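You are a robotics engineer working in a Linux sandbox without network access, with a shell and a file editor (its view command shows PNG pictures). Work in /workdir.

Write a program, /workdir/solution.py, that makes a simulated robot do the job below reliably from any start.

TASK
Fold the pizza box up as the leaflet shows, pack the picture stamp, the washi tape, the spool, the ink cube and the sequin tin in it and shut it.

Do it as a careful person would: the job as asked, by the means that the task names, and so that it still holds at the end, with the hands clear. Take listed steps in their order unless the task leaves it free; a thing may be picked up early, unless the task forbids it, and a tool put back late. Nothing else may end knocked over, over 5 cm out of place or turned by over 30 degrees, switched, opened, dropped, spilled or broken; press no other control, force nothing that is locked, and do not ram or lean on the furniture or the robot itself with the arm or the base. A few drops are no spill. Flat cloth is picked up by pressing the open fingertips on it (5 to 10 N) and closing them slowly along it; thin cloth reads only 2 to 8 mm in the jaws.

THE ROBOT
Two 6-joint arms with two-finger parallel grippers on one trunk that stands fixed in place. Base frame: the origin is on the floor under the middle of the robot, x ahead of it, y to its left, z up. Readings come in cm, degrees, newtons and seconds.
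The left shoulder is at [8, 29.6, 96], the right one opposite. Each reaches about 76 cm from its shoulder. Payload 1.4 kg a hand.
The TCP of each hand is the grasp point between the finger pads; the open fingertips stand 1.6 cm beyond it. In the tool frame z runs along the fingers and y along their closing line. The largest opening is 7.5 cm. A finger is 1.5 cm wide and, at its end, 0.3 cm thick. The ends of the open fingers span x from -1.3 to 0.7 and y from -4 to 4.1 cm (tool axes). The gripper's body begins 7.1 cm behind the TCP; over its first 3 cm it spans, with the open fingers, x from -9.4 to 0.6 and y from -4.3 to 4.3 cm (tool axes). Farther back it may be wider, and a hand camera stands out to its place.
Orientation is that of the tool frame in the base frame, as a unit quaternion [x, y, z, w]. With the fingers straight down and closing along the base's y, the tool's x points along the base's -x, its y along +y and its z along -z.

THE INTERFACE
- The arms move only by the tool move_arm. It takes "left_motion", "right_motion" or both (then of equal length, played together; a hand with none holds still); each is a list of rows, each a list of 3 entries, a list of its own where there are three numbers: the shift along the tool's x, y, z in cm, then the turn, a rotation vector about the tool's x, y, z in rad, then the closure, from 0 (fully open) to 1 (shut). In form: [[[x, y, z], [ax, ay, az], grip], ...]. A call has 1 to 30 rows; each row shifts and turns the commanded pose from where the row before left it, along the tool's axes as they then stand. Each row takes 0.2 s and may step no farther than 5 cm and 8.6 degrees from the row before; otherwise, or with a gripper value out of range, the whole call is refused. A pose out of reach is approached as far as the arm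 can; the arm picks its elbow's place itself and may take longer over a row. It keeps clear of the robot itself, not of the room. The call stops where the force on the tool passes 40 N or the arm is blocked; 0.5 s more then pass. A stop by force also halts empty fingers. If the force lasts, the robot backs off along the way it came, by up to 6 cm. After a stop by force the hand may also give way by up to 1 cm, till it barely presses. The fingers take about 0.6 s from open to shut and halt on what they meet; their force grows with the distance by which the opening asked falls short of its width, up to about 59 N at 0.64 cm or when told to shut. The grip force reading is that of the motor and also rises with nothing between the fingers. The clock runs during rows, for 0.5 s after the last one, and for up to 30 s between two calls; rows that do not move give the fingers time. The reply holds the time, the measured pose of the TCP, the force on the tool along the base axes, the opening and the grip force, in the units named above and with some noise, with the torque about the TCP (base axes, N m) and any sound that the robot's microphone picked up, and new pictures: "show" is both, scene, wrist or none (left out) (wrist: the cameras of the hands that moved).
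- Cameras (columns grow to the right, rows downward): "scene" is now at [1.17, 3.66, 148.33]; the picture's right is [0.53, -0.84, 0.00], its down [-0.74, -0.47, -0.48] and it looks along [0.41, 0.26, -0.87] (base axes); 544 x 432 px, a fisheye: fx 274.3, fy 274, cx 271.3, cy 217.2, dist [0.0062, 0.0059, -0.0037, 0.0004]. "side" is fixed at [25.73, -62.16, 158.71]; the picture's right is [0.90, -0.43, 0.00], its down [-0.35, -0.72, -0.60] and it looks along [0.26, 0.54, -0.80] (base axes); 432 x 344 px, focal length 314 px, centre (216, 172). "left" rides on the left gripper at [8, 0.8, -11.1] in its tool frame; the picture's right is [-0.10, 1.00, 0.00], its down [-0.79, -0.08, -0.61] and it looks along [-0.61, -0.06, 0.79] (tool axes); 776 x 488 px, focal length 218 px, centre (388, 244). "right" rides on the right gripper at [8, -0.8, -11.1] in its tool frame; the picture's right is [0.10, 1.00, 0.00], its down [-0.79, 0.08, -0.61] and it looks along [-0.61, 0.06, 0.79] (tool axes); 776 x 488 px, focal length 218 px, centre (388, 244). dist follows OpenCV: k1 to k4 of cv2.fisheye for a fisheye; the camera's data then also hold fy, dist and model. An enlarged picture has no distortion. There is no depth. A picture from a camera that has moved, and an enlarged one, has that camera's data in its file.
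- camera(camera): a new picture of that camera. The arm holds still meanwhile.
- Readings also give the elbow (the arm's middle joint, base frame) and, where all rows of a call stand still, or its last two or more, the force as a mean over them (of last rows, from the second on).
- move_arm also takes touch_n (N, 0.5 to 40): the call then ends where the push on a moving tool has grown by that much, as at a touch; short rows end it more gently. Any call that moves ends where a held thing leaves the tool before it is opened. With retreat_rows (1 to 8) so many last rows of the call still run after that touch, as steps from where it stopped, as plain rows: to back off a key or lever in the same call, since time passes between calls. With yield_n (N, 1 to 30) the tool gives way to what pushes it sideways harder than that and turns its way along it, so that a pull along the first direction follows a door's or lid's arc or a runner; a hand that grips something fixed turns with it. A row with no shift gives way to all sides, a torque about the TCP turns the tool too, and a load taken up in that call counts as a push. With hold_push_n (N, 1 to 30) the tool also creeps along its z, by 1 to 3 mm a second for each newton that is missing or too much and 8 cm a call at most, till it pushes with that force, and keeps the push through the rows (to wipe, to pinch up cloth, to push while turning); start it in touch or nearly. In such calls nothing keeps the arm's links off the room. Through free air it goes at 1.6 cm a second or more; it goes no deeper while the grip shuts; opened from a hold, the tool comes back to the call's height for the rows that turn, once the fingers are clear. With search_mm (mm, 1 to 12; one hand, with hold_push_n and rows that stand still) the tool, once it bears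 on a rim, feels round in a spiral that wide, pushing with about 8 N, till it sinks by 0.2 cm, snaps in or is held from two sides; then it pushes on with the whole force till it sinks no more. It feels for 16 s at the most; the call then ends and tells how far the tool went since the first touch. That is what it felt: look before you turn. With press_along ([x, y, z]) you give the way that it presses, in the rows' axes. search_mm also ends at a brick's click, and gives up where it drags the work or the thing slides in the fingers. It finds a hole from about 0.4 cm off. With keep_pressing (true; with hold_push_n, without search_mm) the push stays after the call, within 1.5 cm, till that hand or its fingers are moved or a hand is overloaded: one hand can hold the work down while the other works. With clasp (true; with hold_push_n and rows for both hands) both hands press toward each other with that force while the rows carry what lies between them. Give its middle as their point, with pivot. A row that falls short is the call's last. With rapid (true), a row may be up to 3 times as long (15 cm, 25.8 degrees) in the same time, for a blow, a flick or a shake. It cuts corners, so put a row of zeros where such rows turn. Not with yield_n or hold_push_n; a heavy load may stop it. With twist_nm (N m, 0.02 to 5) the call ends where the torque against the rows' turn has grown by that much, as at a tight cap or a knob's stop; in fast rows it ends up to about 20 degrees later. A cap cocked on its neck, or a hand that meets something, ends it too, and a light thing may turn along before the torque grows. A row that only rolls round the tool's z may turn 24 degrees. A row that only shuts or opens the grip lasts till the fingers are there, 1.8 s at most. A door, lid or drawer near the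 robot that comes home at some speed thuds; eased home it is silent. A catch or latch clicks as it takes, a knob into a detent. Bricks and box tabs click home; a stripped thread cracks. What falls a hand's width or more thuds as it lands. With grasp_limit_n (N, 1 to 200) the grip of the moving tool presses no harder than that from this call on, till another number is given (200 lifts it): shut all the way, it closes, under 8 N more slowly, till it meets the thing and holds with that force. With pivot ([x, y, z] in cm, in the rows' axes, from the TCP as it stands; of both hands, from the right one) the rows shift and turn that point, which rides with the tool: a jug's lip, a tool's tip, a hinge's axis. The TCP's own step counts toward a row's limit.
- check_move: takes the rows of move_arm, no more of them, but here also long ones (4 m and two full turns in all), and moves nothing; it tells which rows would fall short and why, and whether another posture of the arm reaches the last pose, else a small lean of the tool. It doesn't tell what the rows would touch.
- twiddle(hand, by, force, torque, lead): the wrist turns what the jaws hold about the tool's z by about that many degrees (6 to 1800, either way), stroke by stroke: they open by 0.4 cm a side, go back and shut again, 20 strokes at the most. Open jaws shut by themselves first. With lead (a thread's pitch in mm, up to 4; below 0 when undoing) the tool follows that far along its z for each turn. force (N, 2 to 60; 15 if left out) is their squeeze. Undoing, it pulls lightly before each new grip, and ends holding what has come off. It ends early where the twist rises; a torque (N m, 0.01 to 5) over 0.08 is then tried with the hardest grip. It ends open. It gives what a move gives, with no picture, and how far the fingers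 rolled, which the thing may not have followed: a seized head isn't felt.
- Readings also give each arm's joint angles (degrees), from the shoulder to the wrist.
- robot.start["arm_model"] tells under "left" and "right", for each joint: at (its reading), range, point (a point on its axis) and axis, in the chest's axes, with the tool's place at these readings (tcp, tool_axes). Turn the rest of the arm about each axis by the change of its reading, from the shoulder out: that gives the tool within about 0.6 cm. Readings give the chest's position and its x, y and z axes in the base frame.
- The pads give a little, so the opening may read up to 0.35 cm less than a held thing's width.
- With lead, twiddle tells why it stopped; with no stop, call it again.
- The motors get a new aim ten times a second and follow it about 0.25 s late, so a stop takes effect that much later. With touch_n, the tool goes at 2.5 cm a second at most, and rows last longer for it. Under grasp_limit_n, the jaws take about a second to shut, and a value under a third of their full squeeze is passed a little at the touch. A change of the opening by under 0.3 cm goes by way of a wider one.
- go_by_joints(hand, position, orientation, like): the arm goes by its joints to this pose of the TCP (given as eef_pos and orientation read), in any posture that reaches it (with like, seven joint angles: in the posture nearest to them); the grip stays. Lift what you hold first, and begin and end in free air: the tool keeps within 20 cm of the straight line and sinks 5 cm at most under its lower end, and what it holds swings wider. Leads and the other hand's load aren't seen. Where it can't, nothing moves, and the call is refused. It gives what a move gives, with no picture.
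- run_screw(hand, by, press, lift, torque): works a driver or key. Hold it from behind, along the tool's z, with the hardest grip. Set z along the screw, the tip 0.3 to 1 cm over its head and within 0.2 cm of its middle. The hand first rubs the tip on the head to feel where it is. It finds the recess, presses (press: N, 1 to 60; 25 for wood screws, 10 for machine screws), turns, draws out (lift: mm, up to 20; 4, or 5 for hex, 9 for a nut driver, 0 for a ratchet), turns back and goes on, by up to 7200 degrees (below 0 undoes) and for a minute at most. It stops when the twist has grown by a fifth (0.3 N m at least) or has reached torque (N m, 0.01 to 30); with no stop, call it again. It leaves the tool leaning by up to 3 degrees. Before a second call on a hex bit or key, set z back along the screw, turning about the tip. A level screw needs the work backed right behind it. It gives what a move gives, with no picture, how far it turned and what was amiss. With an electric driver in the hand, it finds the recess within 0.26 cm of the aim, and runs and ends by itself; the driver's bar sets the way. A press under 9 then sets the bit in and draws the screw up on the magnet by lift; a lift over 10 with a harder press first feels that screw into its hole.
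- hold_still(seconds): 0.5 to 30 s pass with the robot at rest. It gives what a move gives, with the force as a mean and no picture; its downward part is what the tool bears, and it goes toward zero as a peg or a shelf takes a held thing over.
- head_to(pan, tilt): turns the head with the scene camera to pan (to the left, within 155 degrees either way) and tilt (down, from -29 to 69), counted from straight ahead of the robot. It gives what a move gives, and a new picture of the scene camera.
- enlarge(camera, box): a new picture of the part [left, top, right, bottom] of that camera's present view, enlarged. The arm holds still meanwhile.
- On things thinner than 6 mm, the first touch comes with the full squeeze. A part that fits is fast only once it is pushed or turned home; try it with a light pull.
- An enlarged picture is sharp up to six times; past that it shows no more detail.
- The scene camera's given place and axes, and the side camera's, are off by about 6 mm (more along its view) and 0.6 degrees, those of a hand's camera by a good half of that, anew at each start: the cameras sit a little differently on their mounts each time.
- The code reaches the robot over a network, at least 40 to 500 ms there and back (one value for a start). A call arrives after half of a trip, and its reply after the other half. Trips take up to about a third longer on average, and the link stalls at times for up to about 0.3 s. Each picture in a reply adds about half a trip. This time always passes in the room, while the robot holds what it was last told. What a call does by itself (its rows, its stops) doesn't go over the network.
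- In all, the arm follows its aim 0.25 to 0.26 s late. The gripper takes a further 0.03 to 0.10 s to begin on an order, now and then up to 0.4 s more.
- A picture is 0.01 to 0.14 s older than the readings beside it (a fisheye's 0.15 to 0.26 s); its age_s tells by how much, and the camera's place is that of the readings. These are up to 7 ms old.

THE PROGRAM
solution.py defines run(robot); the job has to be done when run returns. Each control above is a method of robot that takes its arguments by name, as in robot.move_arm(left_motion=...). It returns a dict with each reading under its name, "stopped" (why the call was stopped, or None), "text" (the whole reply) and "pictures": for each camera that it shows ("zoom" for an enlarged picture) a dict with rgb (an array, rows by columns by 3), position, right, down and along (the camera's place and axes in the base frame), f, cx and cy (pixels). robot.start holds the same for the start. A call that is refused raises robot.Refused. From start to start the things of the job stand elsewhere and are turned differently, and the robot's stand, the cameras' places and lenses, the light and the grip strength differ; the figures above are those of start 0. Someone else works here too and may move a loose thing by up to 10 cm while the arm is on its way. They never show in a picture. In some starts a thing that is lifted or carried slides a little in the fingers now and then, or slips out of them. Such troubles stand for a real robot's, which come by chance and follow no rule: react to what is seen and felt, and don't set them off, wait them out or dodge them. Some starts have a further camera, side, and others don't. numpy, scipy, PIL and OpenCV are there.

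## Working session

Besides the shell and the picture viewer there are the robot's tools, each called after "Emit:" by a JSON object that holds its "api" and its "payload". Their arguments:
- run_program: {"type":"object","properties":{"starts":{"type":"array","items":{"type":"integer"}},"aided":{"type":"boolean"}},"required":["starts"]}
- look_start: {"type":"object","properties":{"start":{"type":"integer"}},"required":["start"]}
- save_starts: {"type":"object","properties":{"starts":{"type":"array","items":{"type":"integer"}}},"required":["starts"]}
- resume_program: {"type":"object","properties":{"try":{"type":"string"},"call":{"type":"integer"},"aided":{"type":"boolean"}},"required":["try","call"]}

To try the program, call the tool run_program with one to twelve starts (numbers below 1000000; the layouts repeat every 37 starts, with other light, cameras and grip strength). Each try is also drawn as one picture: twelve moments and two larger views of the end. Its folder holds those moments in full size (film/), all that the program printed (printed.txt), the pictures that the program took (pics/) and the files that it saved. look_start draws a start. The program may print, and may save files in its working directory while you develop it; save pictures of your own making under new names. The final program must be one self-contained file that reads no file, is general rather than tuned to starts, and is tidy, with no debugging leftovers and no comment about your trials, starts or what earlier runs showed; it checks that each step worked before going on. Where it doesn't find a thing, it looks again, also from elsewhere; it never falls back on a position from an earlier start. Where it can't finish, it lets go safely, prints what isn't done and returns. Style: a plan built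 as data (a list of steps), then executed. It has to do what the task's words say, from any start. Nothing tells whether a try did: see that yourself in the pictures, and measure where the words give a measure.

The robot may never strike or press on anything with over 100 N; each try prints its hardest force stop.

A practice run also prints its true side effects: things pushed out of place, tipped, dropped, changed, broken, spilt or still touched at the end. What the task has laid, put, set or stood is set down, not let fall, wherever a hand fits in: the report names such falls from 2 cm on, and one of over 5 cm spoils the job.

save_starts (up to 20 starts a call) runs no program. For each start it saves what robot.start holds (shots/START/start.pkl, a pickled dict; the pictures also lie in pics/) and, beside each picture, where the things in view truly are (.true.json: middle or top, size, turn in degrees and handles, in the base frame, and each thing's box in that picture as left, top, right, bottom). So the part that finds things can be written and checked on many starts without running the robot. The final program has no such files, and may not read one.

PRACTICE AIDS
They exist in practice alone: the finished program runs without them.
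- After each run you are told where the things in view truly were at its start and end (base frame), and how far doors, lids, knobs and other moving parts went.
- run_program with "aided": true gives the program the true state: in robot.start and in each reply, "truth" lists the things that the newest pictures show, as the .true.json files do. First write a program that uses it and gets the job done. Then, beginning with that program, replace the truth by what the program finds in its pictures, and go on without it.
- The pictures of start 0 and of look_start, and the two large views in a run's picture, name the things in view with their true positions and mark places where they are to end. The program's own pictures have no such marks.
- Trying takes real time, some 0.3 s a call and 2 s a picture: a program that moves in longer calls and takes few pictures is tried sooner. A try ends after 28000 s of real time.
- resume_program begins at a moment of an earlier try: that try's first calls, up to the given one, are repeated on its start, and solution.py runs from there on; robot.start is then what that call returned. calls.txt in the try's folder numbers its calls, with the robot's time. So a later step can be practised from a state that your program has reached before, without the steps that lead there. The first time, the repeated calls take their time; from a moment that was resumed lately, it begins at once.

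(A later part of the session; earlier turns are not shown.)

```bash
cd /workdir && ls && wc -l src/*.py && cat e.py
```

```text
__pycache__
c_fit_078.py
data.pkl
dev.py
dv.py
e.py
e0.py
e0_old.py
e1.py
e1_027.py
e_019.py
e_024.py
e_roll.py
e_straddle.py
ed.py
ev.py
f_fold_036.py
kin.py
lb.py
lg.py
lib0.py
log.pkl
lr.sh
mk.sh
mont.py
o1
o2
pics
rs.py
runs
shots
sim.py
simall.txt
solution.py
src
start0
t1.py
t2.py
t3.py
t4.py
t5.py
tt.py
v.py
vis.py
   84 src/a_geom.py
  130 src/b_model.py
  169 src/c_fit.py
  218 src/d_arm.py
  231 src/e_reach.py
  403 src/f_fold.py
  126 src/g_find.py
  139 src/g_pack.py
  150 src/h_lid.py
  257 src/w_main.py
   23 src/x_dbg.py
 1930 total
def main(robot):
    job=resumed(robot,{'box': {'x': 37.19661, 'y': -8.81444, 'yaw': 177.45989, 'front': 50.28215, 'top': 33.58764, 'inner': 70.18386, 'back': 0.72412, 'lid': -0.19138, 'flap': -0.83007, 'right side': 88.03992, 'right front ear': 90.75681, 'right back ear': 91.38196, 'right wing': -1.54842, 'left side': 88.48374, 'left front ear': 90.0, 'left back ear': 91.34795, 'left wing': -1.22685}, 'room': {'near': 23.5, 'far': 58.5, 'board': [47.0, 24.5, 96.0]}, 'clicks': 0, 'goods': {'ink cube': ([41.71, 19.67, 74.8], -4.0), 'spool': ([51.31, 20.81, 74.8], 0.0), 'washi tape': ([55.06, 28.56, 74.8], 0.0), 'sequin tin': ([36.84, 26.71, 74.8], 0.0), 'picture stamp': ([46.19, 27.51, 74.8], 282.0)}, 'mounts': {'left': [-0.03362, 0.48274, -0.08562], 'right': [0.33913, -0.07266, -0.43039]}, 'both': {'left': [-0.18805, -0.61459, -0.14375, -2.60322, -1.54957, 1.87735], 'right': [-0.1177, -0.0655, 0.01533, -1.88822, -1.15682, 0.53073]}, 'commands': {'left': ([36.59841, 0.31321, 87.91564], [[-0.99683, 0.07647, -0.02177], [0.07535, 0.99599, 0.04822], [0.02537, 0.04643, -0.9986]], 7.5), 'right': ([36.33991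, -35.60133, 74.10158], [[-0.99831, 0.05246, -0.02506], [0.05152, 0.998, 0.03667], [0.02693, 0.03532, -0.99901]], 5.0)}, 'resting': ('right', ('press', 0, 27, 180, 0), ([36.23419, -35.94861, 74.28], [[-0.99931, 0.03707, 0.0], [0.03707, 0.99931, 0.0], [0.0, 0.0, -1.0]], 5.0)), 'n': 236})
    job.goods={k:(np.array(v[0]),v[1]) for k,v in job.goods.items()}
    RollIn.attempts=2
    steps(job,4)
```

```bash
cd /workdir && cat src/a_geom.py src/b_model.py src/d_arm.py
```

```text
import re
from collections import namedtuple
from itertools import product

import cv2
import numpy as np
from scipy.spatial.transform import Rotation

# Geometry. Lengths are in cm, angles in degrees.

X, Y, Z = np.eye(3)
DOWN = np.diag([-1.0, 1.0, -1.0])
TABLE = 74.0
CARD = 0.28
BOARD = np.array([15.0, 27.0])
BOARD_TOP = TABLE + 0.8


def vec(*numbers):
    return np.array(numbers, float)


def sin(angle):
    return np.sin(np.radians(angle))


def cos(angle):
    return np.cos(np.radians(angle))


def wrap(angle):
    return (angle + 180) % 360 - 180


def heading(v):
    return float(np.degrees(np.arctan2(v[1], v[0])))


def toward(angle):
    return vec(cos(angle), sin(angle), 0)


def unit(v):
    return v / (np.linalg.norm(v, axis=-1, keepdims=True) + 1e-12)


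def spin(turn):
    """Rotation matrix of a rotation vector given in degrees."""
    return cv2.Rodrigues(np.radians(np.asarray(turn, float)))[0]


def unspin(matrix):
    return np.degrees(Rotation.from_matrix(matrix).as_rotvec())


def project(pic, points):
    d = np.asarray(points, float) - pic["position"]
    x, y, z = d @ pic["right"], d @ pic["down"], d @ pic["along"]
    if pic.get("model") == "fisheye":
        r = np.hypot(x, y) + 1e-9
        t = np.arctan2(r, z)
        s = t * (1 + sum(k * t ** (2 * i + 2) for i, k in enumerate(pic["dist"]))) / r
        return np.stack([pic["cx"] + pic["f"] * x * s, pic["cy"] + pic["fy"] * y * s], -1)
    z = np.maximum(z, 1e-3)
    return np.stack([pic["cx"] + pic["f"] * x / z, pic["cy"] + pic["f"] * y / z], -1)


def ray(pic, u, v):
    return unit(pic["along"] + (pic["right"] * (u - pic["cx"]) + pic["down"] * (v - pic["cy"])) / pic["f"])


def sample(image, uv):
    uv = np.clip(uv, -1e4, 1e4).astype(np.float32)
    return cv2.remap(image, uv[..., 0], uv[..., 1], cv2.INTER_LINEAR)


def shifted(pic, about, error):
    """The picture with its camera shifted by error[:3] and turned about a point by error[3:]."""
    turn = spin(error[3:])
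    out = dict(pic, position=about + error[:3] + turn @ (pic["position"] - about))
    out.update({axis: turn @ pic[axis] for axis in ("right", "down", "along")})
    return out


# The box. In its own frame the origin is under the middle of the floor and y points to the lid.


def mirrored(half):
    return half + [(-x, y) for x, y in reversed(half)]


def cut_blank():
    """Each panel as name: (parent, a point of its crease, direction away from it, outline)."""
    panels = {
        "floor": (None, (0, 0), (0, 1), mirrored([(8.15, -8.65), (8.15, 8.67)])),
        "front": ("floor", (0, -8.65), (0, -1), mirrored([(8.22, -13.78), (8.22, -8.65)])),
        "top": ("front", (0, -13.78), (0, -1), mirrored([(7.85, -14.44), (7.85, -13.78)])),
        "inner": ("top", (0, -14.44), (0, -1), mirrored([(7.55, -19.35), (7.85, -14.44)])),
        "back": ("floor", (0, 8.67), (0, 1), mirrored([(8.17, 8.67), (8.17, 13.78)])),
        "lid": ("back", (0, 13.78), (0, 1), mirrored([(7.69, 13.78), (7.69, 30.07)])),
        "flap": ("lid", (0, 30.07), (0, 1), mirrored([(7.15, 30.07), (6.0, 34.25)])),
    }
    right = {
        "side": ("floor", (8.15, 0), (1, 0), [(8.15, -8.31), (13.28, -8.31), (13.28, 8.31), (8.15, 8.31)]),
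        "front ear": ("side", (10.8, -8.31), (0, -1),
                      [(8.55, -14.25), (12.12, -14.25), (13.08, -12.4), (13.08, -8.31), (8.55, -8.31)]),
        "back ear": ("side", (10.8, 8.31), (0, 1),
                     [(8.55, 8.31), (13.08, 8.31), (13.08, 12.25), (12.12, 14.15), (8.55, 14.15)]),
        "wing": ("lid", (7.69, 23.4), (1, 0),
                 [(7.69, 14.45), (8.5, 14.65), (9.5, 15.35), (10.6, 16.6), (11.97, 19.1), (11.97, 27.75),
                  (7.69, 29.3)]),
    }
    for prefix, s in (("right ", 1), ("left ", -1)):
        for name, (parent, at, out, outline) in right.items():
            panels[prefix + name] = (prefix + parent if parent in right else parent, (s * at[0], at[1]),
                                     (s * out[0], out[1]), [(s * x, y) for x, y in outline[::s]])
    return {name: (parent, vec(*at, CARD / 2), vec(*out, 0), np.array(outline))
            for name, (parent, at, out, outline) in panels.items()}


PANELS = cut_blank()
TAB = 0.3
NAMES = list(PANELS)
CREASES = NAMES[1:]
MIDDLES = np.array([(*outline.mean(0), CARD / 2) for *_, outline in PANELS.values()])


def hanging_on(creases):
    """The numbers of the panels that move with any of these creases."""
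    found = []
    for name in NAMES:
        if name in creases or PANELS[name][0] in found:
            found.append(name)
    return [NAMES.index(name) for name in found]


def inside(outline, xy, margin=0.0):
    along = unit(np.roll(outline, -1, 0) - outline)
    outward = np.c_[along[:, 1], -along[:, 0]]
    return (xy @ outward.T - (outline * outward).sum(1) < margin).all(-1)


def edge_marks():
    """Points along all edges: place, outward direction, panel, and the panel beyond it or -1."""
    marks = []
    for i, name in enumerate(NAMES):
        outline = PANELS[name][3]
        edges = list(zip(outline, np.roll(outline, -1, 0)))
        if name == "floor":
            for x in (-6.35, 2.7):
                slot = np.array([(x, -8.28), (x, -7.78), (x + 3.65, -7.78), (x + 3.65, -8.28)])
                edges += list(zip(slot, np.roll(slot, -1, 0)))
        for a, b in edges:
            count = max(1, int(np.linalg.norm(b - a) / 0.6))
            out = unit(vec(b[1] - a[1], a[0] - b[0]))
            for t in (np.arange(count) + 0.5) / count:
                p = a + t * (b - a)
                if name == "inner" and out[1] < -0.9 and 2.9 < abs(p[0]) < 6.2:
                    p += TAB * out
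                beyond = [j for j, n in enumerate(NAMES) if j != i and inside(PANELS[n][3], p + 0.1 * out)]
                marks.append((vec(*p, CARD / 2), vec(*out, 0), i, beyond[0] if beyond else -1))
    return [np.array(column) for column in zip(*marks)]


MARK_AT, MARK_OUT, MARK_PANEL, MARK_BEYOND = edge_marks()


class Box(dict):
    """The box's place (x, y, yaw) and the angle of each crease."""

    def but(self, changes):
        return Box({**self, **changes})

    def frames(self):
        """For each panel, the turn and shift that take its points from the flat blank to the room."""
        frames = {"floor": (spin(Z * self["yaw"]), vec(self["x"], self["y"], TABLE))}
        for name in CREASES:
            parent, at, out, _ = PANELS[name]
            turn, shift = frames[parent]
            fold = spin(vec(out[1], -out[0], 0) * self[name])
            frames[name] = (turn @ fold, shift + turn @ (at - fold @ at))
        return frames

    def point(self, x, y, z=0.0, panel="floor"):
        turn, shift = self.frames()[panel]
        return turn @ vec(x, y, z) + shift

    def way(self, x, y, z=0.0, panel="floor"):
        return self.frames()[panel][0] @ vec(x, y, z)

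    def local(self, point):
        turn, shift = self.frames()["floor"]
        return (point - shift) @ turn

    def carry(self, flat, panels):
        turns, shifts = (np.array(column)[panels] for column in zip(*self.frames().values()))
        return np.einsum("nij,nj->ni", turns, flat) + shifts

    def crossings(self, eye, points, margin=0.0):
        """How far beyond each point the ray from the eye meets each panel; nan where it misses."""
        rays = points - eye
        found = []
        for name, (turn, shift) in self.frames().items():
            e, d = (eye - shift) @ turn, rays @ turn
            t = (CARD / 2 - e[2]) / (d[:, 2] + 1e-12)
            hit = inside(PANELS[name][3], e[:2] + t[:, None] * d[:, :2], margin) & (t > 0)
            found.append(np.where(hit, (t - 1) * np.linalg.norm(rays, axis=1), np.nan))
        return np.array(found).T


def flat_box(x, y, yaw):
    return Box(x=x, y=y, yaw=yaw, **{name: 0.0 for name in CREASES})


# The arms. A pose is that of the point midway between the fingertips.

TIP = vec(0, 0, 1.6)
CAMERA = vec(8.5, 0, -13)
WIDEST = 7.5
JOINTS = [0, 1, 3, 4, 5, 6]
STIFFNESS = vec(250, 280, 300, 20, 17, 12)  # N m per radian


class Trouble(Exception):
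    """A step could not be done."""


def hand_turn(yaw, lean=0.0, lean_to=0.0):
    """Fingers down and the hand's back facing yaw, then leant so that the tips lead toward lean_to."""
    return spin(np.cross(toward(lean_to), Z) * lean) @ spin(Z * yaw) @ DOWN


class Arm:
    """One arm: its kinematics, its last command, and how far it truly lies from its readings."""

    def __init__(self, name, start):
        model = start["arm_model"][name]
        self.name = name
        self.zero, self.range, self.axes = (np.array(model[k])[JOINTS] for k in ("at", "range", "axis"))
        self.pivots = np.array(model["point"])[JOINTS] + start["chest position"]
        self.zero_turn = Rotation.from_matrix(np.array(model["tool_axes"]).T).as_matrix()
        self.zero_tip = np.array(model["tcp"]) + start["chest position"] + self.zero_turn @ TIP
        wrist = self.pivots[5] + self.axes[5] * ((self.pivots[4] - self.pivots[5]) @ self.axes[5])
        self.wrist = (wrist - self.zero_tip) @ self.zero_turn
        self.links = np.diff(np.vstack([self.pivots[:4], wrist]) @ (toward(self.bearing(wrist)) + 1j * Z))
        self.zero_posture = self.posture(self.zero_tip, self.zero_turn)
        self.signs = np.sign(wrap(self.posture(*self.forward(self.zero + 1)[:2]) - self.zero_posture))
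        self.error, self.errors, self.mount = np.zeros(6), [], None
        self.read(start)
        self.command = (self.tip, self.turn, self.width)

    def read(self, reply):
        self.turn = Rotation.from_quat(reply[self.name + "_orientation"]).as_matrix()
        self.tip = reply[self.name + "_eef_pos"] + self.turn @ TIP
        self.width = reply[self.name + "_width"]
        self.squeeze = reply[self.name + "_grasp_force"]
        self.force = np.array(reply[self.name + "_contact_force"])
        self.joints = np.array(reply[self.name + "_joint angles"])[JOINTS]

    def true(self, tip, turn):
        return tip + self.error[:3], spin(self.error[3:]) @ turn

    def as_read(self, tip, turn):
        return tip - self.error[:3], spin(-self.error[3:]) @ turn

    def bearing(self, point):
        return heading(point - self.pivots[0])

    def forward(self, joints):
        turn, shift, pivots, axes = np.eye(3), np.zeros(3), [], []
        for pivot, axis, change in zip(self.pivots, self.axes, joints - self.zero):
            pivots.append(turn @ pivot + shift)
            axes.append(turn @ axis)
            step = spin(axes[-1] * change)
            turn, shift = step @ turn, step @ (shift - pivots[-1]) + pivots[-1]
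        return turn @ self.zero_tip + shift, turn @ self.zero_turn, np.array(pivots), np.array(axes)

    def posture(self, tip, turn):
        """The six angles that the links make at given poses; nan where these are out of reach."""
        wrist = tip + turn @ self.wrist - self.pivots[0]
        out = unit(wrist * (1, 1, 0))
        across, fingers = np.cross(Z, out), turn[..., 2]
        hand = np.angle((fingers * out).sum(-1) + 1j * fingers[..., 2])
        shoulder, upper, fore, last = self.links
        span = (wrist * out).sum(-1) + 1j * wrist[..., 2] - shoulder - abs(last) * np.exp(1j * hand)
        bend = (abs(span) ** 2 - abs(upper) ** 2 - abs(fore) ** 2) / (2 * abs(upper * fore))
        elbow = -np.arccos(np.where(abs(bend) < 1, bend, np.nan))
        rise = np.angle(span / (abs(upper) + abs(fore) * np.exp(1j * np.nan_to_num(elbow))))
        axle = np.cross(fingers, across)
        roll = np.arctan2((axle * turn[..., 1]).sum(-1), (axle * turn[..., 0]).sum(-1))
        return np.degrees(np.stack([np.arctan2(out[..., 1], out[..., 0]), rise, elbow, hand - rise - elbow,
                                    np.arcsin((fingers * across).sum(-1).clip(-1, 1)), roll], -1))

    def solve(self, tip, turn):
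        """Joint angles for poses, and their least distance from a limit (below 0: out of reach)."""
        middle = self.range.mean(1)
        joints = middle + wrap(self.zero + self.signs * (self.posture(tip, turn) - self.zero_posture) - middle)
        margin = (self.range[:, 1] - middle - abs(joints - middle) - (0, 0, 15, 0, 0, 0)).min(-1)
        from_trunk = np.minimum((tip + turn @ self.wrist)[..., 0] - 23, (tip + turn @ CAMERA)[..., 0] - 19)
        return joints, np.nan_to_num(np.minimum(margin, 8 * from_trunk), nan=-60.0)

    def raised(self, pose, height):
        """The pose lifted to at least this height, leant outward as far as the wrist needs for that."""
        tip = pose[0] + Z * max(0, height - pose[0][2])
        turns = [spin(np.cross(toward(self.bearing(tip)), Z) * lean) @ pose[1] for lean in range(0, 50, 7)]
        return tip, next((turn for turn in turns if self.solve(*self.as_read(tip, turn))[1] > 1), pose[1]), pose[2]

    def pointing(self, point, aside=0.0):
        """A pose from which the hand's camera has a clear view of a point on the table."""
        bearing = self.bearing(point)
        turns = [hand_turn(bearing + aside, lean, bearing) for lean in range(0, 61, 10)]
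        poses = [(point - distance * turn[:, 2] + 4 * Z, turn, WIDEST) for distance in range(8, 45, 6) for turn in turns]
        return max(poses, key=lambda pose: min(4, self.solve(*pose[:2])[1]))

    def pressing(self, pose, force, point=None):
        """The pose to command so that the soft arm rests at the given one, pushing at a point."""
        tip, turn, width = pose
        joints, margin = self.solve(tip, turn)
        _, _, pivots, axes = self.forward(joints if margin > -20 else self.joints)
        give = np.cross(axes, (tip if point is None else point) - pivots) @ force / 100 / STIFFNESS
        return tip + give @ np.cross(axes, tip - pivots), spin(np.degrees(give @ axes)) @ turn, width

    def view(self, pic):
        return dict(pic, position=pic["position"] + self.turn @ self.mount)


def find_mount(arm, pic):
    """How far the hand's camera sits from its given place, from where the open fingertips show."""
    grey = cv2.GaussianBlur(pic["rgb"].max(2), (0, 0), 1.2)
    scale = pic["f"] / 14.6
    corners = [arm.tip + arm.turn @ vec(0.55, y, -0.05) for y in (-3.92, 3.92)]
    rays = []
    for corner in corners:
        u, v = project(pic, corner)
        left, top = max(0, int(u - 1.2 * scale)), max(0, int(v - 1.2 * scale))
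        patch = grey[top:int(v + 1.6 * scale), left:int(u + 1.2 * scale)]
        dark = patch < (np.percentile(patch, 3) + np.percentile(patch, 65)) / 2
        _, labels, stats, _ = cv2.connectedComponentsWithStats(
            cv2.morphologyEx(dark.astype(np.uint8), cv2.MORPH_OPEN, np.ones((5, 5))))
        if len(stats) < 2:
            return None
        rows, columns = np.nonzero(labels == 1 + stats[1:, 4].argmax())
        rays.append(ray(pic, left + columns[rows < rows.min() + 0.08 * scale].mean(), top + rows.min() - 1))
    depths = np.linalg.lstsq(np.c_[-rays[0], rays[1]], corners[1] - corners[0], rcond=None)[0]
    eyes = [corner - depth * r for corner, depth, r in zip(corners, depths, rays)]
    mount = arm.turn.T @ (np.mean(eyes, 0) - pic["position"])
    return mount if np.linalg.norm(eyes[0] - eyes[1]) < 0.2 and np.linalg.norm(mount) < 1.5 else None


class Body:
    """The robot's moves, in true poses."""

    def __init__(self, robot):
        self.robot = robot
        self.left, self.right = self.arms = [Arm(name, robot.start) for name in ("left", "right")]
        self.reply = robot.start
        self.clicks = self.stops = 0

    def note(self, reply):
        self.reply = reply
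        self.clicks += str(reply.get("heard")).count("click")
        for arm in self.arms:
            arm.read(reply)

    def move_both(self, paths, pace=3.0, swing=8.0, **options):
        """Moves arms through their lists of (tip, turn, opening), pace cm and swing degrees to a row."""
        rows, passed = {arm: [] for arm in paths}, {arm: [] for arm in paths}
        for poses in zip(*paths.values()):
            goals = {arm: (*arm.as_read(tip, turn), width) for arm, (tip, turn, width) in zip(paths, poses)}
            legs = {arm: (goal[0] - arm.command[0], unspin(arm.command[1].T @ goal[1])) for arm, goal in goals.items()}
            count = int(max(max(np.linalg.norm(s) / pace, np.linalg.norm(t) / swing) for s, t in legs.values())) + 1
            for arm, (shift, turning) in legs.items():
                tip, turn, width = arm.command
                step = spin(turning / count)
                for opening in np.linspace(width, goals[arm][2], count + 1)[1:]:
                    rows[arm].append([(turn.T @ shift / count + TIP - step @ TIP).tolist(),
                                      np.radians(turning / count).tolist(),
                                      float(np.clip(1 - opening / WIDEST, 0, 1))])
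                    tip, turn = tip + shift / count, turn @ step
                    passed[arm].append((*arm.true(tip, turn), opening))
                arm.command = goals[arm]
        for first in range(0, max(map(len, rows.values())), 30):
            self.note(self.robot.move_arm(
                **{arm.name + "_motion": rows[arm][first:first + 30] for arm in rows}, **options))
            if self.reply["stopped"] or "out of reach" in self.reply["text"]:
                for arm in rows:
                    arm.command = (arm.tip, arm.turn, arm.command[2])
                slipped = re.search(r"row (\d+).*held thing", self.reply["stopped"] or "")
                if slipped:
                    rest = {arm: poses[min(first + int(slipped[1]), len(poses) - 1):] for arm, poses in passed.items()}
                    for arm in rows:
                        arm.command = (arm.tip, arm.turn, rest[arm][0][2])
                    return self.move_both(rest, **options)
                self.stops += 1
                return False
        return True

    def move(self, arm, *poses, **options):
        return self.move_both({arm: poses}, **options)

    def wait(self, seconds):
        self.note(self.robot.hold_still(seconds=seconds))

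    def hold_down(self, arm, force):
        """Has an arm press straight down from where it is, and go on so until it is moved."""
        tip, turn, width = arm.command
        self.move(arm, *[(*arm.true(tip, turn), width)] * 10, hold_push_n=force, press_along=(-turn[2]).tolist(),
                  keep_pressing=True)
        arm.command = (arm.tip, arm.turn, width)

    def bear_down(self, arm, poses, force):
        """Presses at one pose after the other, until the push is felt."""
        for pose in poses:
            if not self.move(arm, arm.pressing(pose, force), pace=0.4) or arm.force[2] > -0.9 * force[2]:
                break

    def travel(self, arm, pose, height=TABLE + 9):
        """Goes up to a safe height, over by the joints' own way, and down to the pose."""
        here = (*arm.true(*arm.command[:2]), arm.command[2])
        rise, drop = arm.raised(here, height), arm.raised(pose, height)
        (first, ok), (last, _) = (arm.solve(*arm.as_read(*end[:2])) for end in (rise, drop))
        first = first if ok > -5 else arm.joints
        way = []
        for share in np.linspace(0, 1, int(np.nan_to_num(np.abs(last - first).max()) / 24) + 2)[1:-1]:
            way.append(arm.raised((*arm.true(*arm.forward(first + share * (last - first))[:2]), pose[2]), height))
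        arrived = self.move(arm, rise, *way, drop, pose, pace=4.5)
        if np.linalg.norm(arm.tip - arm.command[0]) > 0.6 or np.linalg.norm(unspin(arm.turn.T @ arm.command[1])) > 2:
            arm.command = (arm.tip, arm.turn, arm.command[2])
            arrived = self.move(arm, pose)
        return arrived
```

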